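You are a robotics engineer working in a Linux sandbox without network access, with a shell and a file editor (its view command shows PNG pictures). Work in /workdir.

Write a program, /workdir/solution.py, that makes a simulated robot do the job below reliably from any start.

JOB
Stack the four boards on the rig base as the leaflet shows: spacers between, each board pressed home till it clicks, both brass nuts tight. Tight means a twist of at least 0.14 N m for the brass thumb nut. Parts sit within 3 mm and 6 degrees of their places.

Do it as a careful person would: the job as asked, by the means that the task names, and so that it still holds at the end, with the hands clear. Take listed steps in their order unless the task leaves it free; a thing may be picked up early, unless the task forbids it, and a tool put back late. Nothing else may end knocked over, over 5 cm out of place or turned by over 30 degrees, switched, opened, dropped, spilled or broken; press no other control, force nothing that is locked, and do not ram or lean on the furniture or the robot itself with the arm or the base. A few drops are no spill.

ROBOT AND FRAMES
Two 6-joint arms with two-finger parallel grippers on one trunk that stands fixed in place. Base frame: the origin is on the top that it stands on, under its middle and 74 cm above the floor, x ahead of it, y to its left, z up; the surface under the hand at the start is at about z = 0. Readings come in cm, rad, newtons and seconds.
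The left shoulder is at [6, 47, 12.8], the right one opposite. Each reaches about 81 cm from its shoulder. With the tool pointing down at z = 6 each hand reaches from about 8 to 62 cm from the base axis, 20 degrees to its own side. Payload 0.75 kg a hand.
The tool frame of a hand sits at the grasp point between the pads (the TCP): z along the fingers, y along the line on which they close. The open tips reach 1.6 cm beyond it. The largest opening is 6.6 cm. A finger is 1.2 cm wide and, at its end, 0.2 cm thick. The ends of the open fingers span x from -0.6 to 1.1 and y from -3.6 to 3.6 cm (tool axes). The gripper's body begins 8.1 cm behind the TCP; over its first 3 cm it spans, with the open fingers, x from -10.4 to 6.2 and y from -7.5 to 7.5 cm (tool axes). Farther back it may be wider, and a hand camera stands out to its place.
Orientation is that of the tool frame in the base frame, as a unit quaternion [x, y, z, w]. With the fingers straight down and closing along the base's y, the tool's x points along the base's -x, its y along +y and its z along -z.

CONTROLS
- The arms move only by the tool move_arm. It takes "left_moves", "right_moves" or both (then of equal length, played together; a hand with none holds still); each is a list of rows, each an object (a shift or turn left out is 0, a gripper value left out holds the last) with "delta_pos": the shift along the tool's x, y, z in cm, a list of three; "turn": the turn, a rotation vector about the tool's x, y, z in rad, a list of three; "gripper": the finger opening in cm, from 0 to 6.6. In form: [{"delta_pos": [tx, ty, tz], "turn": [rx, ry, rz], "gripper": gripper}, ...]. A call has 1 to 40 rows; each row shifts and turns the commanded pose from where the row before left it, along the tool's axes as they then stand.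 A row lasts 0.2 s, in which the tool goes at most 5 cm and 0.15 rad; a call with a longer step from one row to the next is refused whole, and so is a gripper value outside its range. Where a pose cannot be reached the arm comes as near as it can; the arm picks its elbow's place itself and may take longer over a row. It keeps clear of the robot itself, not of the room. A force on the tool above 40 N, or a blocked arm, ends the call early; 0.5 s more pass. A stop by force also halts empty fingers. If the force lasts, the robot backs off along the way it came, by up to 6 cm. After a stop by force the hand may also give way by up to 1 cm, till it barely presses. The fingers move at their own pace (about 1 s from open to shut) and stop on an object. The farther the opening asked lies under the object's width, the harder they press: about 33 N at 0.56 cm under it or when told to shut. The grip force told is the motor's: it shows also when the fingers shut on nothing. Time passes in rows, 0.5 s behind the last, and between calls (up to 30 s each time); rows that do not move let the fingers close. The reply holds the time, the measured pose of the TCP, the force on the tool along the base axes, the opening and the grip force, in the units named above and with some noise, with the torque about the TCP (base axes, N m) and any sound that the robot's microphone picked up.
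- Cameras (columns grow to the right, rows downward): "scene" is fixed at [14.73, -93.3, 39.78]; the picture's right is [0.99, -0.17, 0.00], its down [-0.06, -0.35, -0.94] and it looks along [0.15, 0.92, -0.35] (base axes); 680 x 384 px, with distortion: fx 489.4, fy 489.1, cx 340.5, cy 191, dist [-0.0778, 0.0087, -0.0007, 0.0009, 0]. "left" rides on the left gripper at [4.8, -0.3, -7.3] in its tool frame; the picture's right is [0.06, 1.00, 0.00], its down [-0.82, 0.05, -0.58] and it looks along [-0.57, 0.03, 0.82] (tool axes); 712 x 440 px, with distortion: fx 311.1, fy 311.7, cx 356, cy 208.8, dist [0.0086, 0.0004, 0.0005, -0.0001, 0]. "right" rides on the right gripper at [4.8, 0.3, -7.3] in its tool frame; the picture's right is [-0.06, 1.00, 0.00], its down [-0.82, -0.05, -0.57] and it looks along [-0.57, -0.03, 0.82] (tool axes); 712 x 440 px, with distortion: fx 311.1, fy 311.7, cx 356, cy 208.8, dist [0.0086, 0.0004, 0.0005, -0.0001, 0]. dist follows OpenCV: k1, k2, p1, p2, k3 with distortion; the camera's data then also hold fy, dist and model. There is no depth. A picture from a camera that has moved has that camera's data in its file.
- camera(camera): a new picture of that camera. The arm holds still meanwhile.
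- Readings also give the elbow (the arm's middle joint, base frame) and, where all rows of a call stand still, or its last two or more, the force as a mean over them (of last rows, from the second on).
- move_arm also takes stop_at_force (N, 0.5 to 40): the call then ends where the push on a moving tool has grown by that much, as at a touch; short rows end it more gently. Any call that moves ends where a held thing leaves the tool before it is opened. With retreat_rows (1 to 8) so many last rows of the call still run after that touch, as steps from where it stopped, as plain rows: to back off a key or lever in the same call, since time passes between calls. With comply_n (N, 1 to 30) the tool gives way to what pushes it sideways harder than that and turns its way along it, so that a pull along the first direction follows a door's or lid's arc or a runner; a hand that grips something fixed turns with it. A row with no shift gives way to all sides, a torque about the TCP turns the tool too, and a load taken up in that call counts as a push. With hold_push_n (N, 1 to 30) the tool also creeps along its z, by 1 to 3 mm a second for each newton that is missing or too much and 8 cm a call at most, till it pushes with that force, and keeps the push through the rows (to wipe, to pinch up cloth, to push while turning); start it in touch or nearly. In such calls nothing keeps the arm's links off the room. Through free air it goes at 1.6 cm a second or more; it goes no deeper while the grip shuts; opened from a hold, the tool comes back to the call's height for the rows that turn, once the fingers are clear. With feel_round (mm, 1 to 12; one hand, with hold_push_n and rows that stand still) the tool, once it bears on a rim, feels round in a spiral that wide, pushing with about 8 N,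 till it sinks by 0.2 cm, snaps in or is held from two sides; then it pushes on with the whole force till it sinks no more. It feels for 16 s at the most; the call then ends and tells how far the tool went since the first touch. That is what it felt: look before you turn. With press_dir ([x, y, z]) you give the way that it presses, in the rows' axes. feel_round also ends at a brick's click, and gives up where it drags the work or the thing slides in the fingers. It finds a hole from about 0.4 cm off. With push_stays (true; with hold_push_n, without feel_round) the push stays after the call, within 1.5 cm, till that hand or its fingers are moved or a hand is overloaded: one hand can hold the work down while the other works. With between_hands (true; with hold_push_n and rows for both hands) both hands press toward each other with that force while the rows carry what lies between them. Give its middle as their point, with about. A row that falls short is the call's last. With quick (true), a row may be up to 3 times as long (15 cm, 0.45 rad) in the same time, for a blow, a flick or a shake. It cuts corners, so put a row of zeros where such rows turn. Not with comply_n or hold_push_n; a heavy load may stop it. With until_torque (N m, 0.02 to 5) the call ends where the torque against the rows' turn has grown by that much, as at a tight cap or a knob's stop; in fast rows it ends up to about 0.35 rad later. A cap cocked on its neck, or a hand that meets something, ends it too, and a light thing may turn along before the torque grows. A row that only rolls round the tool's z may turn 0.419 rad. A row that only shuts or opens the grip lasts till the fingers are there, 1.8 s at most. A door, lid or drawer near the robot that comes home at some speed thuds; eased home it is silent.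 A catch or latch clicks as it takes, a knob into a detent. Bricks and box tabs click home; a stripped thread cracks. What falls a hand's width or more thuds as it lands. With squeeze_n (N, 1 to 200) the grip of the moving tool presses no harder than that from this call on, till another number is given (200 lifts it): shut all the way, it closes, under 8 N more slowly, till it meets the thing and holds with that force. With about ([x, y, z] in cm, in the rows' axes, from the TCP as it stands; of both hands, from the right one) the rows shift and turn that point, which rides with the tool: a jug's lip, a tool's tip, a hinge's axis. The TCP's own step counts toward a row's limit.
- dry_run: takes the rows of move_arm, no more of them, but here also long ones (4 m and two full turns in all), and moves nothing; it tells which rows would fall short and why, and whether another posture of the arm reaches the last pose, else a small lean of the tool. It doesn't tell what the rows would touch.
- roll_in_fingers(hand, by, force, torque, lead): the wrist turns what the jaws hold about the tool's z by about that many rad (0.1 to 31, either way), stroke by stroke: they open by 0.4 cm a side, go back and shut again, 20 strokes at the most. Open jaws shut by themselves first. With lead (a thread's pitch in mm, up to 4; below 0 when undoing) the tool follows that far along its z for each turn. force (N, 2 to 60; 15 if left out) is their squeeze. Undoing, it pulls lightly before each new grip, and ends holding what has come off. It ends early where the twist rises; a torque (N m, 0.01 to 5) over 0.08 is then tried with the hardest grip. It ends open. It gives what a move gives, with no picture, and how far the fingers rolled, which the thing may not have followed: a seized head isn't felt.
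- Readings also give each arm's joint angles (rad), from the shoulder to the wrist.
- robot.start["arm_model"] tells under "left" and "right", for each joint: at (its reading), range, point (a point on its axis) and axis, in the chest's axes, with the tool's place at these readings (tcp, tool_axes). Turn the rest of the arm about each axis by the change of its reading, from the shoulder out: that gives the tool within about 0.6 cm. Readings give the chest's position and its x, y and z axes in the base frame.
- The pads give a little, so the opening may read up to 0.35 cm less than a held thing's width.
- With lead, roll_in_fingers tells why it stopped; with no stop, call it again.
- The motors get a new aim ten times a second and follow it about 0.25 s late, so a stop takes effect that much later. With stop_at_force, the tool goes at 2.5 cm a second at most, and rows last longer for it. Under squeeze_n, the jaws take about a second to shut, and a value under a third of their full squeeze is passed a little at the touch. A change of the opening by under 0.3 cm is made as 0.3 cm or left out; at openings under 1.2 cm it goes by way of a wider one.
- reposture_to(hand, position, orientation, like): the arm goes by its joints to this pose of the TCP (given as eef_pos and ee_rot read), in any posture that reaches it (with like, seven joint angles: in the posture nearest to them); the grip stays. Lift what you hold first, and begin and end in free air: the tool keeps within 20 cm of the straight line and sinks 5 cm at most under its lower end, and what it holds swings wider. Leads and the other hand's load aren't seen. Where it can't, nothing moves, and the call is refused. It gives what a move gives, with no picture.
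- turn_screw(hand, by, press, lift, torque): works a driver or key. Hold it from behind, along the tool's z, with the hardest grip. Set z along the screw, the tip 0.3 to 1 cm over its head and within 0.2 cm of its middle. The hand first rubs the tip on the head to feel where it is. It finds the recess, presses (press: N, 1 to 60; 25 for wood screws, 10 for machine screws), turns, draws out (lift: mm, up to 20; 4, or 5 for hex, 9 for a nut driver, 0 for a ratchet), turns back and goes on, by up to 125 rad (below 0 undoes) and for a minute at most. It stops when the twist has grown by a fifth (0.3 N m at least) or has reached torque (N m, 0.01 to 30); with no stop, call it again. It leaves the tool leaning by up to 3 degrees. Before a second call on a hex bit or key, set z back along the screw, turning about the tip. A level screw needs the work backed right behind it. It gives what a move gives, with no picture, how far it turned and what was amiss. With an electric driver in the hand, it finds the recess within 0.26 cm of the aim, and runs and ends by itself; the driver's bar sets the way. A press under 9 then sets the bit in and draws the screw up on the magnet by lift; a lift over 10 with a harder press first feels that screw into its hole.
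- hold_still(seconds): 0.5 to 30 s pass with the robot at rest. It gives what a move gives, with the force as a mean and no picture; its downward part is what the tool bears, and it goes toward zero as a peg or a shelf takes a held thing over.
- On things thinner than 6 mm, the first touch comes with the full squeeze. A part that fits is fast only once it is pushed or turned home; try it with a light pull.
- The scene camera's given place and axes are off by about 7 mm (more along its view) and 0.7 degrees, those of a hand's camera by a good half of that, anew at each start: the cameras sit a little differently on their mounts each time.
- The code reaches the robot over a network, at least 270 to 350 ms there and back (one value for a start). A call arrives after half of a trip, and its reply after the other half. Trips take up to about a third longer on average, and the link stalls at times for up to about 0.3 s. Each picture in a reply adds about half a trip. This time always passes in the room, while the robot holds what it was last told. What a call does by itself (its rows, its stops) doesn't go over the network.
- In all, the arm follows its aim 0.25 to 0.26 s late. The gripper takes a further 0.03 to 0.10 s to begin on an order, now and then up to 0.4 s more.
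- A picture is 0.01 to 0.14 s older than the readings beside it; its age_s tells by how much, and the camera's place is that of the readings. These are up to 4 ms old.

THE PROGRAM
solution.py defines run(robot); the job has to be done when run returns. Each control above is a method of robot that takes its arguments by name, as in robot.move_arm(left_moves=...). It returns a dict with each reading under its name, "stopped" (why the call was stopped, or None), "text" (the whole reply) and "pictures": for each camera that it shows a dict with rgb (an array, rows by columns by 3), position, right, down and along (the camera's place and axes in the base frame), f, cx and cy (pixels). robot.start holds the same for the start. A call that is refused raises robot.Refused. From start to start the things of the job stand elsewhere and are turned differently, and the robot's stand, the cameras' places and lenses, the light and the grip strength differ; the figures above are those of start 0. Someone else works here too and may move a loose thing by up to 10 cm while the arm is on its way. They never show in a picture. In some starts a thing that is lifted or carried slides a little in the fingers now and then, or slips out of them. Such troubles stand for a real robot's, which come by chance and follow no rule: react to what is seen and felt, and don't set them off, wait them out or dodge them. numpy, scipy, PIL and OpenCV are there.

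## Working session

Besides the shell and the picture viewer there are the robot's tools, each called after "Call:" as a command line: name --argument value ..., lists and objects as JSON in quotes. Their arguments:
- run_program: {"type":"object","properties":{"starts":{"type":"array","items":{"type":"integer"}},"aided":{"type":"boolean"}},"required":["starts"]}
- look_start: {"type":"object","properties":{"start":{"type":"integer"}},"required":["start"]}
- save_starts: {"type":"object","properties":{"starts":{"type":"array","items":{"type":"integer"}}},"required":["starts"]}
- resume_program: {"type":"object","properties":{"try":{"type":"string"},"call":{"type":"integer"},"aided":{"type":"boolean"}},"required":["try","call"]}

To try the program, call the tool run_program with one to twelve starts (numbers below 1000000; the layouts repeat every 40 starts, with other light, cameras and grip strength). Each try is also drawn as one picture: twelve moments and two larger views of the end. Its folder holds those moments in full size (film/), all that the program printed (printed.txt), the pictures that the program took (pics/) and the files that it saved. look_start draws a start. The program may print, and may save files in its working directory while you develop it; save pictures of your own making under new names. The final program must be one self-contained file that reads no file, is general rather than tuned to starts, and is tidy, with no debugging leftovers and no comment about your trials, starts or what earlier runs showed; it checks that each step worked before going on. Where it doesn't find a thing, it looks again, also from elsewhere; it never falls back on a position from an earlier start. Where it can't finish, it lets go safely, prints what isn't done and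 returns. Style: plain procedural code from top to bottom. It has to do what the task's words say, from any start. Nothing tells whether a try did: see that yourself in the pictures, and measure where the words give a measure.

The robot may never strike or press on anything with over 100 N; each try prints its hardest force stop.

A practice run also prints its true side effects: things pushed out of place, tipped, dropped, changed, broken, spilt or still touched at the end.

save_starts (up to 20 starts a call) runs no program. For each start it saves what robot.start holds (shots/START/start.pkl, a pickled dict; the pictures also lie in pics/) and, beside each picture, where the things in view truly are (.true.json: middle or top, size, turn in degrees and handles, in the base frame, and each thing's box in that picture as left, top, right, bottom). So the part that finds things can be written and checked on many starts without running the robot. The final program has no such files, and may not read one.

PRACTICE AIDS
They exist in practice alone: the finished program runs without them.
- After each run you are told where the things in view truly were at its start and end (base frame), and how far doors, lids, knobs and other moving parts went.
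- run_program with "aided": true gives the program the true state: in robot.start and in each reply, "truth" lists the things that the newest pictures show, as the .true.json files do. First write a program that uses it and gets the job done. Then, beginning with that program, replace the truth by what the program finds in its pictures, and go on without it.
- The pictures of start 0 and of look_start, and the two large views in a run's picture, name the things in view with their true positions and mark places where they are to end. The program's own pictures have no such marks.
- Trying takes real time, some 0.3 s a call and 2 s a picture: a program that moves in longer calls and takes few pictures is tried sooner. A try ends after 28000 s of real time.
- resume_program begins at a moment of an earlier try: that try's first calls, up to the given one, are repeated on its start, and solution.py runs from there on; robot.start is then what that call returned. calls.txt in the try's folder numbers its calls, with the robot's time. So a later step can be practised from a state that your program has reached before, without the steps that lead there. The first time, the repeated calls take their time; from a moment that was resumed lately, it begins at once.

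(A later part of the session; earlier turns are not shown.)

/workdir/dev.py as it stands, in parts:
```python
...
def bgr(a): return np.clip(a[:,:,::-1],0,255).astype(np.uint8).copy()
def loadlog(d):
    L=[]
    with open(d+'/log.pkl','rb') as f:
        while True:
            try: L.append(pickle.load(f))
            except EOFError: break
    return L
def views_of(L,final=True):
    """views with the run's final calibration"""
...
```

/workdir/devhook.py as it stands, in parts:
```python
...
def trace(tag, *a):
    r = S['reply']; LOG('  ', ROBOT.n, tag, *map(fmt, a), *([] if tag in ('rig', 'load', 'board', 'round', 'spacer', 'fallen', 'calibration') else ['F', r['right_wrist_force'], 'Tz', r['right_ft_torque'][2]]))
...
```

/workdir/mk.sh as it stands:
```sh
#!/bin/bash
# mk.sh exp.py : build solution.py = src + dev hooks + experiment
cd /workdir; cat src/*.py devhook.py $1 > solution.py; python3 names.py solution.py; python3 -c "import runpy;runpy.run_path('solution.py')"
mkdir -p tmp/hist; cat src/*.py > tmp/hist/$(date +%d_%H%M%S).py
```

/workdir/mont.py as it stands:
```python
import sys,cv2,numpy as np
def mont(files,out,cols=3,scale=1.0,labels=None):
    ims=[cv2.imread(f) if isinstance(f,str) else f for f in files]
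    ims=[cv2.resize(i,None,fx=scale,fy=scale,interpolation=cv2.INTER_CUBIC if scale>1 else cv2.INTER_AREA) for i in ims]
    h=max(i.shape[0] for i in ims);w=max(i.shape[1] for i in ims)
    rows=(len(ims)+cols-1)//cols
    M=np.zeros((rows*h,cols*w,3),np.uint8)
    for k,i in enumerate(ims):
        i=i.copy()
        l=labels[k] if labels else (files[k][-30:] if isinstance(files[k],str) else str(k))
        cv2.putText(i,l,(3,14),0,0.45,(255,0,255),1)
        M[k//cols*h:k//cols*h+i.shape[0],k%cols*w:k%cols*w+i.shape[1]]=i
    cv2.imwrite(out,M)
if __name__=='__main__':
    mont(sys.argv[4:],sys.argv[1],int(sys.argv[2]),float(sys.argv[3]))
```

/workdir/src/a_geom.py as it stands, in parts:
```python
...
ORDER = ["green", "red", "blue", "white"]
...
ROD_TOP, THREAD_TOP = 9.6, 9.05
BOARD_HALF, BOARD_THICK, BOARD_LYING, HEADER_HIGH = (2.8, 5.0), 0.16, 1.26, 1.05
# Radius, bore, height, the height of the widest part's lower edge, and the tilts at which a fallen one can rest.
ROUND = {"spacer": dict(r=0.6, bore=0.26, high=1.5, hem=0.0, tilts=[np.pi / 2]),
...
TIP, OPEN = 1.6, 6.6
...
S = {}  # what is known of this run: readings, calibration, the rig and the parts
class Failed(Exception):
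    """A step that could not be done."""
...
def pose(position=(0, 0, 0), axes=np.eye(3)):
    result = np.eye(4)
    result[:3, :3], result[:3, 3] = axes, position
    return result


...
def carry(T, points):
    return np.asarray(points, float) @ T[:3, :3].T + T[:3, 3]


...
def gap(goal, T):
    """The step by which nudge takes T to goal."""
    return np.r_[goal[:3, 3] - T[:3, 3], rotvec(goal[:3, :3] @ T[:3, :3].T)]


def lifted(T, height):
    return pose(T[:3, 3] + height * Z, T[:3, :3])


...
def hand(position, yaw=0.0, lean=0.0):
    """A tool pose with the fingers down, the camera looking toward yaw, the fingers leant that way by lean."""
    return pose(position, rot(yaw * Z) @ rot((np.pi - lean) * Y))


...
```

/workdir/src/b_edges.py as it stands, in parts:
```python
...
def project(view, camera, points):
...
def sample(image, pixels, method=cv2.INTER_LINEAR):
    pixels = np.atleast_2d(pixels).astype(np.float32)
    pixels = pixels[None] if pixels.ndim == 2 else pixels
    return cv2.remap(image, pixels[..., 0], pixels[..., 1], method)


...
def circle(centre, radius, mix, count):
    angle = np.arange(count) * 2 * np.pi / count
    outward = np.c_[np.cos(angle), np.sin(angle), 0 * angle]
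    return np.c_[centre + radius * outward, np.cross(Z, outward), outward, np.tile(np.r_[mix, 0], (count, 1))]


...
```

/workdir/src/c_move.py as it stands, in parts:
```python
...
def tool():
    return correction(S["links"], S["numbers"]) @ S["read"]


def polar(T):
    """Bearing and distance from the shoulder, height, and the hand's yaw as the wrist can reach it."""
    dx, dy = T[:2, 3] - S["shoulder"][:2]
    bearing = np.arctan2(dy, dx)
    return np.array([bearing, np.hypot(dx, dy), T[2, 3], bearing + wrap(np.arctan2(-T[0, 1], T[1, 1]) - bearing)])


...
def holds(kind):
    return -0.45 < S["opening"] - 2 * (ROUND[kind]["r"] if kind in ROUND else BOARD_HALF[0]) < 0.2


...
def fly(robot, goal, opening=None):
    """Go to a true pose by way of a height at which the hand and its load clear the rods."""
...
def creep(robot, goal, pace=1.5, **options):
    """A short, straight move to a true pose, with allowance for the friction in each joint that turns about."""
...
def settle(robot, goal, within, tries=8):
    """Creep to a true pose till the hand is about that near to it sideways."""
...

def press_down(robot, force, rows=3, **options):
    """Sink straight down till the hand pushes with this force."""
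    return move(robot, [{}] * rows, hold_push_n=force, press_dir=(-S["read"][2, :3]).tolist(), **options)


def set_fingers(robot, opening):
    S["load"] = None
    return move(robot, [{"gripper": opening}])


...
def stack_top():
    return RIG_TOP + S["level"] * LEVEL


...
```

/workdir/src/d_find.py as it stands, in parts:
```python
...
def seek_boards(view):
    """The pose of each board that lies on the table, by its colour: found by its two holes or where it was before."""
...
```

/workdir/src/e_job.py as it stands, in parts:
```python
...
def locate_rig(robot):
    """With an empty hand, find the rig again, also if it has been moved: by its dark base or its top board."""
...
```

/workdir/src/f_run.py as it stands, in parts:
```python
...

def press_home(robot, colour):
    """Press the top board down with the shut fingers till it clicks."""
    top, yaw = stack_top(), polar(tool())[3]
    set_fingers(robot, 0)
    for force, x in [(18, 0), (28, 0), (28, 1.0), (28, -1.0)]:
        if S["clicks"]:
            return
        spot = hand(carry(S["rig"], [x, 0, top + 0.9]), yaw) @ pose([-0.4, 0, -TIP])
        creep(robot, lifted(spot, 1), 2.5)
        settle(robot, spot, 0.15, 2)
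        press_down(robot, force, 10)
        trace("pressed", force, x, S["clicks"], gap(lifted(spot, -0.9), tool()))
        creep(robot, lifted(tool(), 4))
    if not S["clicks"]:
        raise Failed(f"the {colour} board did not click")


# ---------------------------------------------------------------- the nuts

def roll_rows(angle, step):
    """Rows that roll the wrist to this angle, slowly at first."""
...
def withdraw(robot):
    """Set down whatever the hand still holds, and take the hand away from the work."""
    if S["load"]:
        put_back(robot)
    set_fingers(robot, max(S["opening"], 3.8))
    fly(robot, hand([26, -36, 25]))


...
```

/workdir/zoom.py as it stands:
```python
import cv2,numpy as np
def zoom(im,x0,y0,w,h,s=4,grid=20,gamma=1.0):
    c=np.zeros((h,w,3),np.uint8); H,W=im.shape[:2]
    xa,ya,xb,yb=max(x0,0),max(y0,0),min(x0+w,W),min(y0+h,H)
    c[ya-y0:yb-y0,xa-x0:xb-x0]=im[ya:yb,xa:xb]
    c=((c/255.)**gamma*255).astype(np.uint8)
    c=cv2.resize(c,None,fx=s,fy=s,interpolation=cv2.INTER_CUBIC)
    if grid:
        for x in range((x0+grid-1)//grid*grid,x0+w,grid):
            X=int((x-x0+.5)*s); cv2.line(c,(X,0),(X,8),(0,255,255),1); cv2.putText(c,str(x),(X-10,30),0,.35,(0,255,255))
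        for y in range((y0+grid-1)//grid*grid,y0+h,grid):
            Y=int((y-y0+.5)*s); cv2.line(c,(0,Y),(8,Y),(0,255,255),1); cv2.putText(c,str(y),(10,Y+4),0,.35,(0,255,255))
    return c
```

```bash
cd /workdir; python3 tmp/stat.py '024_*'; grep -v "calibration" runs/024_start19/trace.txt | tail -32 | cut -c1-190; cat tmp/v2.py
```

```text
024_start19 ['111:MISSED:spacer', '267:None stopped in row 1 (right hand): the force on the', '268:None stopped in row 14 (right hand): the force on the', '269:None stopped in row 7 (right hand): the force on the']
024_start2 ['303:felt:board', '304:PUT:board']
[(('board', 'PUT'), 1), (('board', 'aligned'), 8), (('board', 'felt'), 1), (('board', 'n'), 7), (('nut', 'aligned'), 2), (('nut', 'n'), 2), (('press', '18', '0', '0'), 2), (('press', '18', '0', '1'), 5), (('press', '28', '0', '1'), 2), (('spacer', 'aligned'), 14), (('spacer', 'felt'), 1), (('spacer', 'further'), 2), (('spacer', 'n'), 15)]
{'spacer': array([0.6, 0.8, 1. ]), 'board': array([0.5, 1.4, 1.4]), 'nut': array([0.4, 0.5, 0.5])}
   207 down [-0.6 -0.6  4.5  0.   0.2 -0. ] F [2.3, 0.4, 3.6] Tz 0.11
   208 seated [-0.4 -0.8 -1.6 -0.   0.1 -0.1] F [1.1, 0.9, 3.5] Tz -0.08
   212 rig [(0.92, 80), (0.92, 80), (0.95, 62), (0.97, 63)] [-0.1  0.1  0.1 -0.   0.   0. ]
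   212 spacer 11
212 put_on spacer 1 t 382.1
   214 round 0.88 35 [0.03 0.06 0.01]
   220 load 0.78 25 [ 0.5  0.8  0.3 -0.2 -0.3 -0. ]
   220 rig [(0.93, 77), (0.93, 77), (0.89, 57), (0.91, 58)] [-0.  -0.   0.3  0.  -0.  -0.1]
   223 aligned [ 0.4 -0.6 -1.1 -0.3  0.2  0.2] F [-3.0, -3.9, 0.0] Tz 0.09
   224 down [-1.2 -2.7  0.2 -0.7  0.7 -0.3] F [-1.3, -1.5, 7.2] Tz -0.08
  ! 225 move_arm None stopped in row 3 (right hand): it sank and bears again, or is held from two sides; the commanded pose is now t 1.06
   225 felt [-1.  -0.8 44.2 -0.2  0.3 -0.6] F [-1.9, -1.3, 1.2] Tz -0.02
   226 seated [-0.2  0.3 -1.9 -0.1  0.1  0.2] F [0.6, 1.6, -6.4] Tz 0.09
   230 rig [(0.95, 87), (0.95, 87), (0.94, 67), (0.94, 67)] [ 0.3  0.1  0.3  0.  -0.   0. ]
   230 spacer 11
230 put_on blue 0 t 418.1
   239 load 0.85 62 [ 0.8  0.7  0.6 -0.3  0.2 -0. ]
   239 rig [(0.72, 76), (0.71, 76), (0.89, 56), (0.89, 56)] [ 0.4  0.2 -0.1 -0.  -0.   0. ]
   241 load 0.92 67 [ 0.2  0.  -0.1  0.4 -0.1  0. ]
   250 aligned [-0.7  1.2  0.5  0.2 -0.1  0.1] F [0.1, 1.7, 2.6] Tz -0.15
   251 down [ 0.5  0.9  5.2  0.2 -0.1 -0. ] F [1.8, -1.0, 5.1] Tz -0.03
   252 load 0.85 61 [-0.1 -0.   0.  -0.4 -0.3 -0.1]
   253 seated [ 0.5  0.7 -5.1 -0.1  0.1 -0.1] F [0.6, -1.8, 6.9] Tz 0.05
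   257 board 0.81 56 [-0.4 -0.3 -0.1  0.1  0.3  0.1]
   261 pressed 18 0 0 [-0.3 -1.3 -6.8 -0.5  0.3  0.1] F [-1.4, -3.4, 20.6] Tz -0.11
  ! 266 move_arm snap  0.0
   266 pressed 28 0 1 [-1.6  2.2 -5.5 -1.   0.6  0. ] F [-3.6, -3.8, 31.1] Tz -0.08
  ! 267 move_arm None stopped in row 1 (right hand): the force on the tool passed its limit at 40 N (the readings are from after the 0.0
267 put_on spacer -1 t 480.4
  ! 268 move_arm None stopped in row 14 (right hand): the force on the tool passed its limit at 47 N (the readings are from after th 0.19
  ! 269 move_arm None stopped in row 7 (right hand): the force on the tool passed its limit at 61 N (the readings are from after the 0.19
end 271
import sys; sys.path.insert(0,'/workdir')
from dev import *
L=loadlog(sys.argv[1]); a,b=int(sys.argv[2]),int(sys.argv[3])
for e in L:
    if e[0]=='call' and a<=e[1]<=b and 'right_eef_pos' in e[4]:
        r=[x for x in e[4].get('truth',[]) if x['name']=='rig base']
        print(e[1],len(e[3].get('right_moves',[])),e[4]['right_eef_pos'],e[4]['right_wrist_force'],'op',e[4]['right_opening'],'q5',e[4]['right_joint angles'][6],r and (r[0]['centre'][:2],r[0]['yaw']))
```

View /workdir/runs/024_start19/film.png

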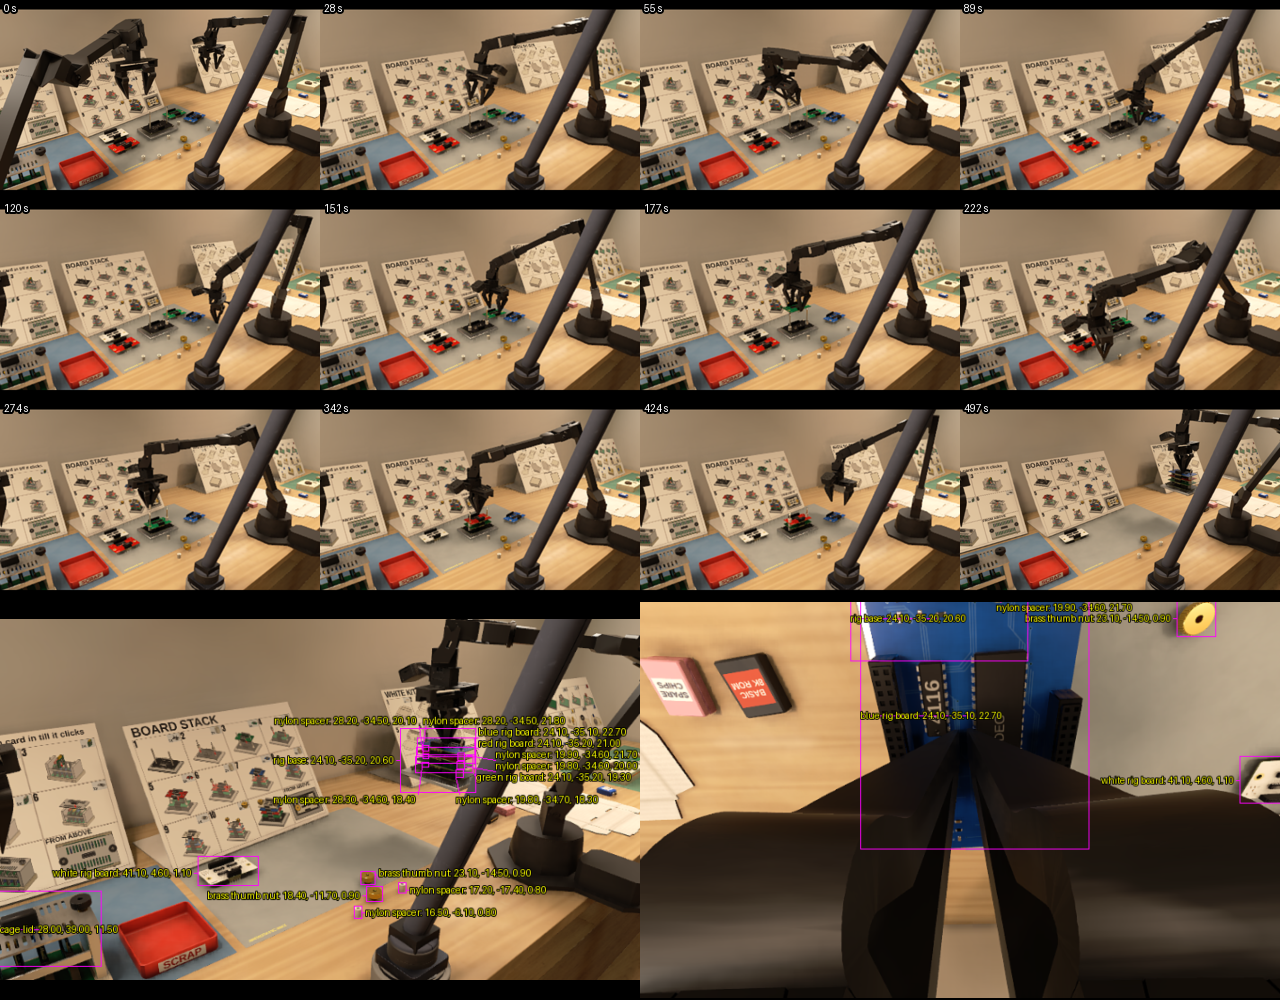

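```bash
cd /workdir; python3 tmp/v2.py runs/024_start19 258 271; python3 - <<'EOF'
import sys; sys.path.insert(0,'/workdir')
from dev import *
L=loadlog('runs/024_start19')
for e in L:
    if e[0]=='call' and e[1] in(266,267): print(e[1],[np.round(r.get('delta_pos',0),2).tolist() for r in e[3]['right_moves']],e[4]['text'][:700],'\n')
EOF
grep -h pressed runs/02[14]_*/trace.txt | awk '{print $3,$4,$5}' | sort | uniq -c
```

```text
258 1 [35.91, -11.62, 14.4] [-2.9, -1.3, -4.0] op 0.0 q5 -0.731 ([35.5, -12.0], -90.0)
259 3 [35.87, -12.23, 10.91] [5.5, 6.0, 2.2] op 0.0 q5 -0.733 ([35.5, -12.0], -90.0)
260 3 [35.68, -12.14, 9.33] [3.0, 1.3, 6.2] op 0.0 q5 -0.733 ([35.5, -12.0], -90.0)
261 10 [35.69, -12.12, 9.29] [-1.4, -3.4, 20.6] op 0.0 q5 -0.733 ([35.5, -12.0], -90.0)
262 5 [35.36, -12.27, 11.26] [-0.2, -0.9, -4.7] op 0.0 q5 -0.737 ([35.5, -12.0], -90.0)
263 2 [35.86, -12.22, 10.49] [8.5, 9.4, 0.4] op 0.0 q5 -0.737 ([35.5, -12.0], -90.0)
264 3 [35.61, -12.05, 9.77] [1.8, 1.5, 3.4] op 0.0 q5 -0.731 ([35.5, -12.0], -90.0)
265 2 [35.79, -12.46, 9.41] [-1.4, -0.6, 2.6] op 0.0 q5 -0.744 ([35.5, -12.0], -90.0)
266 10 [35.82, -12.46, 9.15] [-3.6, -3.8, 31.1] op 0.0 q5 -0.744 ([35.5, -12.0], -90.0)
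267 5 [36.01, -12.38, 8.71] [2.2, 2.2, 3.2] op 0.0 q5 -0.745 ([35.5, -12.0], -90.0)
268 14 [18.37, -16.57, 9.91] [-1.0, 0.2, -0.1] op 0.19 q5 -0.021 ([17.5, -15.7], -112.0)
269 7 [18.14, -16.64, 9.93] [-3.1, -3.9, -1.6] op 0.19 q5 -0.024 ([17.3, -15.8], -112.0)
270 1 [18.11, -16.63, 9.95] [0.3, -0.4, 0.4] op 0.27 q5 -0.024 ([17.2, -15.8], -112.0)
271 15 [24.43, -35.83, 24.36] [0.8, 0.5, -16.2] op 0.27 q5 0.483 ([24.1, -35.2], -180.0)
266 [0, 0, 0, 0, 0, 0, 0, 0, 0, 0] clock: 479.3
left_eef_pos: [27.71, 42.36, 22.75]
left_ee_rot: [-0.001, 1.0, -0.008, -0.001]
left_wrist_force: [0.3, 0.0, 0.1]
left_mean force: [0.08, -0.19, -0.08]
left_ft_torque: [-0.02, -0.03, 0.0]
left_opening: 6.61
left_gripper_force: 0.0
left_joint angles: [0.195, -0.456, 0.0, 2.014, 0.016, 1.581, 0.197]
left_elbow: [-1.7, 48.49, 42.39]
right_eef_pos: [35.82, -12.46, 9.15]
right_ee_rot: [-0.706, 0.708, 0.022, -0.009]
right_wrist_force: [-3.6, -3.8, 31.1]
right_mean force: [-2.91, -2.86, 24.76]
right_ft_torque: [-0.59, 0.3, -0.08]
right_opening: 0.0
right_gripper_force: 23.1
right_joint angles: [0.84, 0.405, 0.0, 1.47, 0.047, 1.283, -0.744]
right_elbow: [17.5, -34.1, 37.99]
right joints  

267 [[-0.04, 0.05, -1.22], [-0.05, 0.04, -1.22], [-0.05, 0.04, -1.22], [-0.05, 0.03, -1.22], 0] clock: 480.4
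left_eef_pos: [27.71, 42.36, 22.75]
left_ee_rot: [-0.001, 1.0, -0.008, -0.001]
left_wrist_force: [0.1, 1.0, -0.9]
left_ft_torque: [-0.02, -0.02, -0.01]
left_opening: 6.61
left_gripper_force: 0.1
left_joint angles: [0.195, -0.456, 0.0, 2.014, 0.016, 1.581, 0.197]
left_elbow: [-1.7, 48.49, 42.39]
right_eef_pos: [36.01, -12.38, 8.71]
right_ee_rot: [-0.706, 0.707, 0.021, -0.006]
right_wrist_force: [2.2, 2.2, 3.2]
right_ft_torque: [-0.09, -0.1, 0.01]
right_opening: 0.0
right_gripper_force: 22.6
right_joint angles: [0.838, 0.412, 0.0, 1.471, 0.044, 1.269, -0.745]
right_elbow: [17.69, -33.98, 37.9]
right joints allow a turn about the tool's z of: [3.665, -2.269]
chest position: [0.03,  

      4 18 0 0
     47 18 0 1
      4 28 0 1
```

```bash
cd /workdir; cat > tmp/t55.py <<'EOF'
import sys; sys.path.insert(0,'/workdir')
from dev import *
import dev
dev.trace=lambda *a:0
ims=[]
for d in ['024_start2','021_start5']:
  L=loadlog('runs/'+d); done=set()
  for v in views_of(L,False):
    S.update(v['S'])
    if v['tag']!='pick' or v['opening']<6 or v['tool'][2,3]>10: continue
    for k,p in seek_boards(v).items():
        if k in done or k!=ORDER[S['level']]: continue
        done.add(k); x,y=np.meshgrid(np.arange(-3,3,1/30),np.arange(-5.2,5.2,1/30),indexing='ij')
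        im=bgr(sample(v['rgb'],project(v,v['camera'],carry(p,np.dstack([x,y,0*x+.42])))))
        im=(255*(im/255)**.6).astype(np.uint8)
        for a in range(-2,3):
            for b in range(-4,5): cv2.circle(im,(int((b+5.2)*30),int((a+3)*30)),2 if a or b else 4,(255,0,255),-1)
        ims.append(im)
mont(ims,'tmp/o.png',4,1,labels=[' ']*99)
EOF
python3 tmp/t55.py
```

```text
(no output)
```

View /workdir/tmp/o.png

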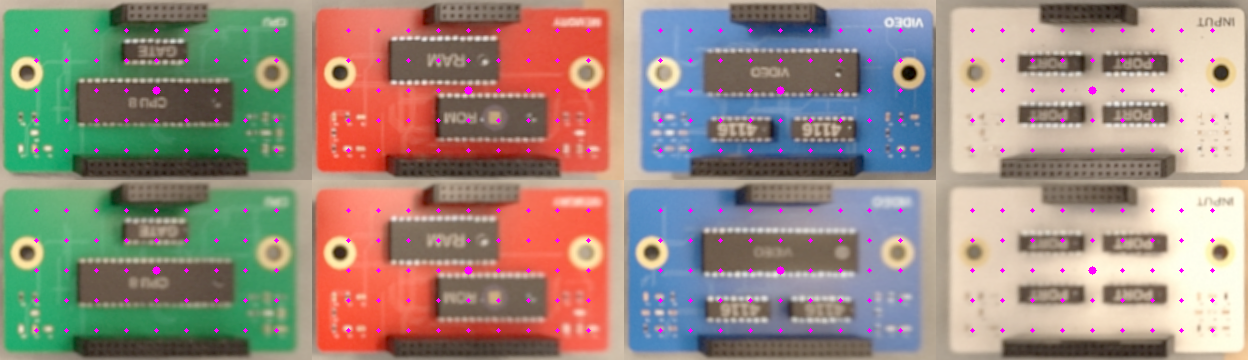

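```bash
cd /workdir; grep -v "calibration" runs/024_start2/trace.txt | awk '$1>=285 && $1<=330 || $2==303' | cut -c1-150; grep -B2 -A3 MISSED runs/024_start19/trace.txt | cut -c1-120; grep "calibration" runs/024_start2/trace.txt | tail -1; grep -B1 "pressed 28" runs/021*/trace.txt | grep "pressed 18" | cut -c1-140;  grep -n "lifted(tool()" src/*.py | cut -c1-150
```

```text
   295 load 0.63 58 [-1.3  0.  -0.8  0.9 -0.4  0.2]
   295 rig [(0.91, 79), (0.91, 79), (0.94, 59), (0.94, 59)] [ 0.1 -0.4  0.1 -0.  -0.  -0. ]
   297 load 0.79 73 [-0.   0.  -0.1 -0.7  0.  -0. ]
   301 aligned [-0.2  0.7  0.6 -0.1 -0.   0.2] F [5.6, 4.4, -1.7] Tz -0.06
   302 down [-1.  -1.2 -1.1 -0.4  0.5 -0.5] F [-0.7, -1.6, 16.3] Tz 0.08
  ! 303 move_arm None stopped in row 3 (right hand): it sank and bears again, or is held from two sides; the commanded pose is now t 5.52
   303 felt [ 0.4  0.   4.5  0.4 -0.  -0.4] F [-3.2, -1.9, -0.3] Tz -0.01
   304 load 0.75 69 [-0.1  0.  -0.4  0.5 -4.4  0.2]
   304 PUT BACK F [-3.2, -1.9, -0.3] Tz -0.01
   312 rig [(1.0, 71), (1.0, 71), (1.0, 40), (1.0, 40)] [-0.1  0.4 -0.3  0.   0.  -0. ]
   312 rig [(0.99, 73), (0.97, 73), (1.0, 43), (1.0, 43)] [-0.1  0.4 -0.3  0.   0.  -0. ]
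   312 rig [(0.17, 21), (0.27, 29), (0.2, 13), (0.36, 19)] [  55.1   -0.2   -0.1    0.    -0.  -179. ]
   325 load 0.67 57 [-1.3 -0.  -0.2  0.8 -0.7  0.6]
   325 rig [(0.9, 77), (0.9, 77), (0.94, 58), (0.94, 58)] [-0.1  0.2  0.3  0.  -0.   0. ]
   327 load 0.78 66 [ 0.   0.1 -0.4 -0.5  0.3 -0. ]
103 put_on spacer -1 t 198.4
   105 round 0.85 34 [-0.06  0.07  0.01]
   111 MISSED spacer F [-1.1, -0.6, -5.6] Tz -0.06
   115 round 0.85 34 [-0.   -0.05  0.03]
   122 load 0.91 31 [ 0.5  0.7  0.7  0.1  1.8 -0. ]
   122 rig [(0.95, 90), (0.96, 91), (0.94, 48), (0.92, 47)] [-0.5 -0.2 -0.1 -0.   0.   0.1]
   28 calibration 13 0.63 3.05
src/e_job.py:97:        creep(robot, lifted(tool(), 3))
src/e_job.py:161:                creep(robot, lifted(tool(), 2.5))
src/e_job.py:164:            creep(robot, lifted(tool(), 2.5))
src/e_job.py:176:    creep(robot, lifted(tool(), 3))
src/f_run.py:46:        creep(robot, lifted(tool(), -0.4), 0.3)
src/f_run.py:122:        creep(robot, lifted(tool(), max(ROD_TOP + 2.5 - tool()[2, 3], 2) if over_rig else 2), 2.5)
src/f_run.py:141:        creep(robot, lifted(tool(), 4))
src/f_run.py:204:        creep(robot, lifted(tool(), 2))
```

```bash
cd /workdir; python3 - <<'EOF'
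import sys; sys.path.insert(0,'/workdir')
from dev import *
L=loadlog('runs/024_start19')
for e in L:
    if e[0]=='call' and 104<=e[1]<=113:
        T=[t['centre'][:2] for t in e[4].get('truth',[]) if 'spacer' in t['name'] and t['centre'][2]<2]
        print(e[1],e[4].get('right_eef_pos'),e[4].get('right_opening'),e[4].get('right_wrist_force'),T if e[1] in(105,113) else '')
import re,collections
C=collections.defaultdict(list)
for f in glob.glob('runs/02[14]*/trace.txt')+glob.glob('runs/018*/trace.txt'):
    for l in open(f):
        w=l.split()
        if len(w)>2 and w[1]=='put_on': k=w[2]
        if len(w)>2 and w[1]=='down': C[k].append(np.array(re.search(r'\[(.*?)\]',l).group(1).split(),float)[:3])
for k,v in C.items(): v=np.array(v); print(k,len(v),'blocked',(v[:,2]<1).sum(),'mean',v[v[:,2]>2.8].mean(0),'sd',v[v[:,2]>2.8].std(0))
EOF
```

```text
104 [24.0, -27.82, 7.11] 2.51 [-0.6, 2.1, 3.8] 
105 None None None [[27.8, -11.2], [17.4, -16.7], [16.5, -6.1], [22.7, 3.7], [23.1, -28.1], [20.0, -0.6]]
106 [23.33, -28.34, 3.77] 2.51 [1.0, 0.4, 3.7] 
107 [23.29, -28.32, 3.46] 2.51 [0.2, 2.5, 3.3] 
108 [23.33, -28.46, 1.96] 2.51 [2.7, 0.2, 4.8] 
109 [23.26, -28.51, 1.82] 0.0 [1.5, -1.3, 2.8] 
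110 [23.25, -28.52, 1.81] 2.51 [1.1, 0.0, 1.8] 
111 [23.26, -28.34, 4.3] 2.51 [-1.1, -0.6, -5.6] 
112 [21.8, -30.17, 23.75] 6.54 [-0.7, 1.5, -5.1] 
113 None None None [[27.8, -11.2], [17.4, -16.7], [16.5, -6.1], [22.7, 3.7], [17.6, -23.4], [20.0, -0.6]]
spacer 104 blocked 10 mean [-0.43  0.03  5.77] sd [0.45 0.43 1.06]
green 14 blocked 2 mean [ 0.01 -0.18  5.73] sd [0.63 0.61 0.57]
red 13 blocked 2 mean [ 0.31 -0.02  6.02] sd [0.82 0.41 0.77]
blue 13 blocked 2 mean [0.19 0.27 5.83] sd [0.58 0.4  0.69]
white 13 blocked 3 mean [ 0.09 -0.38  5.4 ] sd [0.79 0.63 0.81]
nut 102 blocked 16 mean [-0.26  0.11  5.77] sd [0.43 0.4  0.97]
```

```bash
cd /workdir; python3 - <<'EOF'
import re
p='src/c_move.py'; s=open(p).read()
s=s.replace('''def press_down(''','''def rise(robot, height):
    """Lift the hand straight up, and see that it has got there."""
    goal = lifted(tool(), height)
    for _ in range(4):
        creep(robot, goal, 2.0)
        if tool()[2, 3] > goal[2, 3] - 0.7:
            return
    raise Failed("the hand could not be lifted")


def press_down(''')
open(p,'w').write(s)
for p in ('src/e_job.py','src/f_run.py'):
    s=open(p).read()
    s=re.sub(r'creep\(robot, lifted\(tool\(\), ([0-9.]+)\)\)',r'rise(robot, \1)',s)
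    s=s.replace('creep(robot, lifted(tool(), max(ROD_TOP + 2.5 - tool()[2, 3], 2) if over_rig else 2), 2.5)','rise(robot, max(ROD_TOP + 2.5 - let_go[2, 3], 2) if over_rig else 2)')
    open(p,'w').write(s)
p='src/f_run.py'; s=open(p).read()
a=s.index('def press_home'); b=s.index('# ---------------------------------------------------------------- the nuts')
s=s[:a]+'''def press_home(robot, colour):
    """Press the top board down with the shut fingers, harder step by step till it clicks."""
    yaw = polar(tool())[3]
    for hardest in (27, 30, 30):
        spot = hand(carry(S["rig"], [*PRESS_AT[colour], stack_top() + 0.9]), yaw) @ pose([-0.4, 0, -TIP])
        set_fingers(robot, 0)
        fly(robot, lifted(spot, 1))
        settle(robot, spot, 0.1, 3)
        for force in range(15, hardest + 1, 3):
            if not S["clicks"]:
                press_down(robot, force, 8)
                trace("pressed", force, 0, S["clicks"], gap(lifted(spot, -0.9), tool()))
        rise(robot, 3)
        if S["clicks"]:
            return
        locate_rig(robot)
    raise Failed(f"the {colour} board did not click")


'''+s[b:]
s=s.replace('''    set_fingers(robot, max(S["opening"], 3.8))
    fly(robot, hand([26, -36, 25]))
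''','''    if holds("nut"):
        set_fingers(robot, 3.8)
    fly(robot, hand([26, -36, 25]))
    set_fingers(robot, OPEN)
''')
open(p,'w').write(s)
p='src/a_geom.py'; s=open(p).read()
s=s.replace('''# Radius, bore,''','''PRESS_AT = {"green": (0.4, 0), "red": (0.9, 0.4), "blue": (-0.6, 0), "white": (0, 0)}  # flat places, away from the chips' edges
# Radius, bore,''')
open(p,'w').write(s)
EOF
./mk.sh exp/none.py; grep -n "rise(" src/*.py | wc -l
cat > tmp/t56.py <<'EOF'
import sys; sys.path.insert(0,'/workdir')
from dev import *
import dev
dev.trace=lambda *a:0
A={k:[] for k in ORDER}
for d in glob.glob('runs/021_*')+glob.glob('runs/018_*'):
  L=loadlog(d); done=set()
  for v in views_of(L,False):
    S.update(v['S'])
    if v['tag']!='pick' or v['opening']<6 or v['tool'][2,3]>10 or S['level'] in done: continue
    p=seek_boards(v).get(ORDER[S['level']])
    if p is None: print('none',d,v['n']); continue
    done.add(S['level']); x,y=np.meshgrid(np.arange(-3,3,1/30),np.arange(-5.2,5.2,1/30),indexing='ij')
    A[ORDER[S['level']]].append(sample(v['rgb'],project(v,v['camera'],carry(p,np.dstack([x,y,0*x+.42])))))
ims=[]
for k in ORDER:
    im=bgr(np.mean(A[k],0)); a,b=PRESS_AT[k]; cv2.circle(im,(int((b+5.2)*30),int((a+3)*30)),4,(255,0,255),-1); ims.append(im); print(len(A[k]))
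mont(ims,'tmp/o.png',4,1,labels=[' ']*99)
EOF
python3 tmp/t56.py
```

```text
undefined: [] unused: ['copy', 'own', 'restore', 'time']
8
none runs/018_start27 69
24
17
16
15
```

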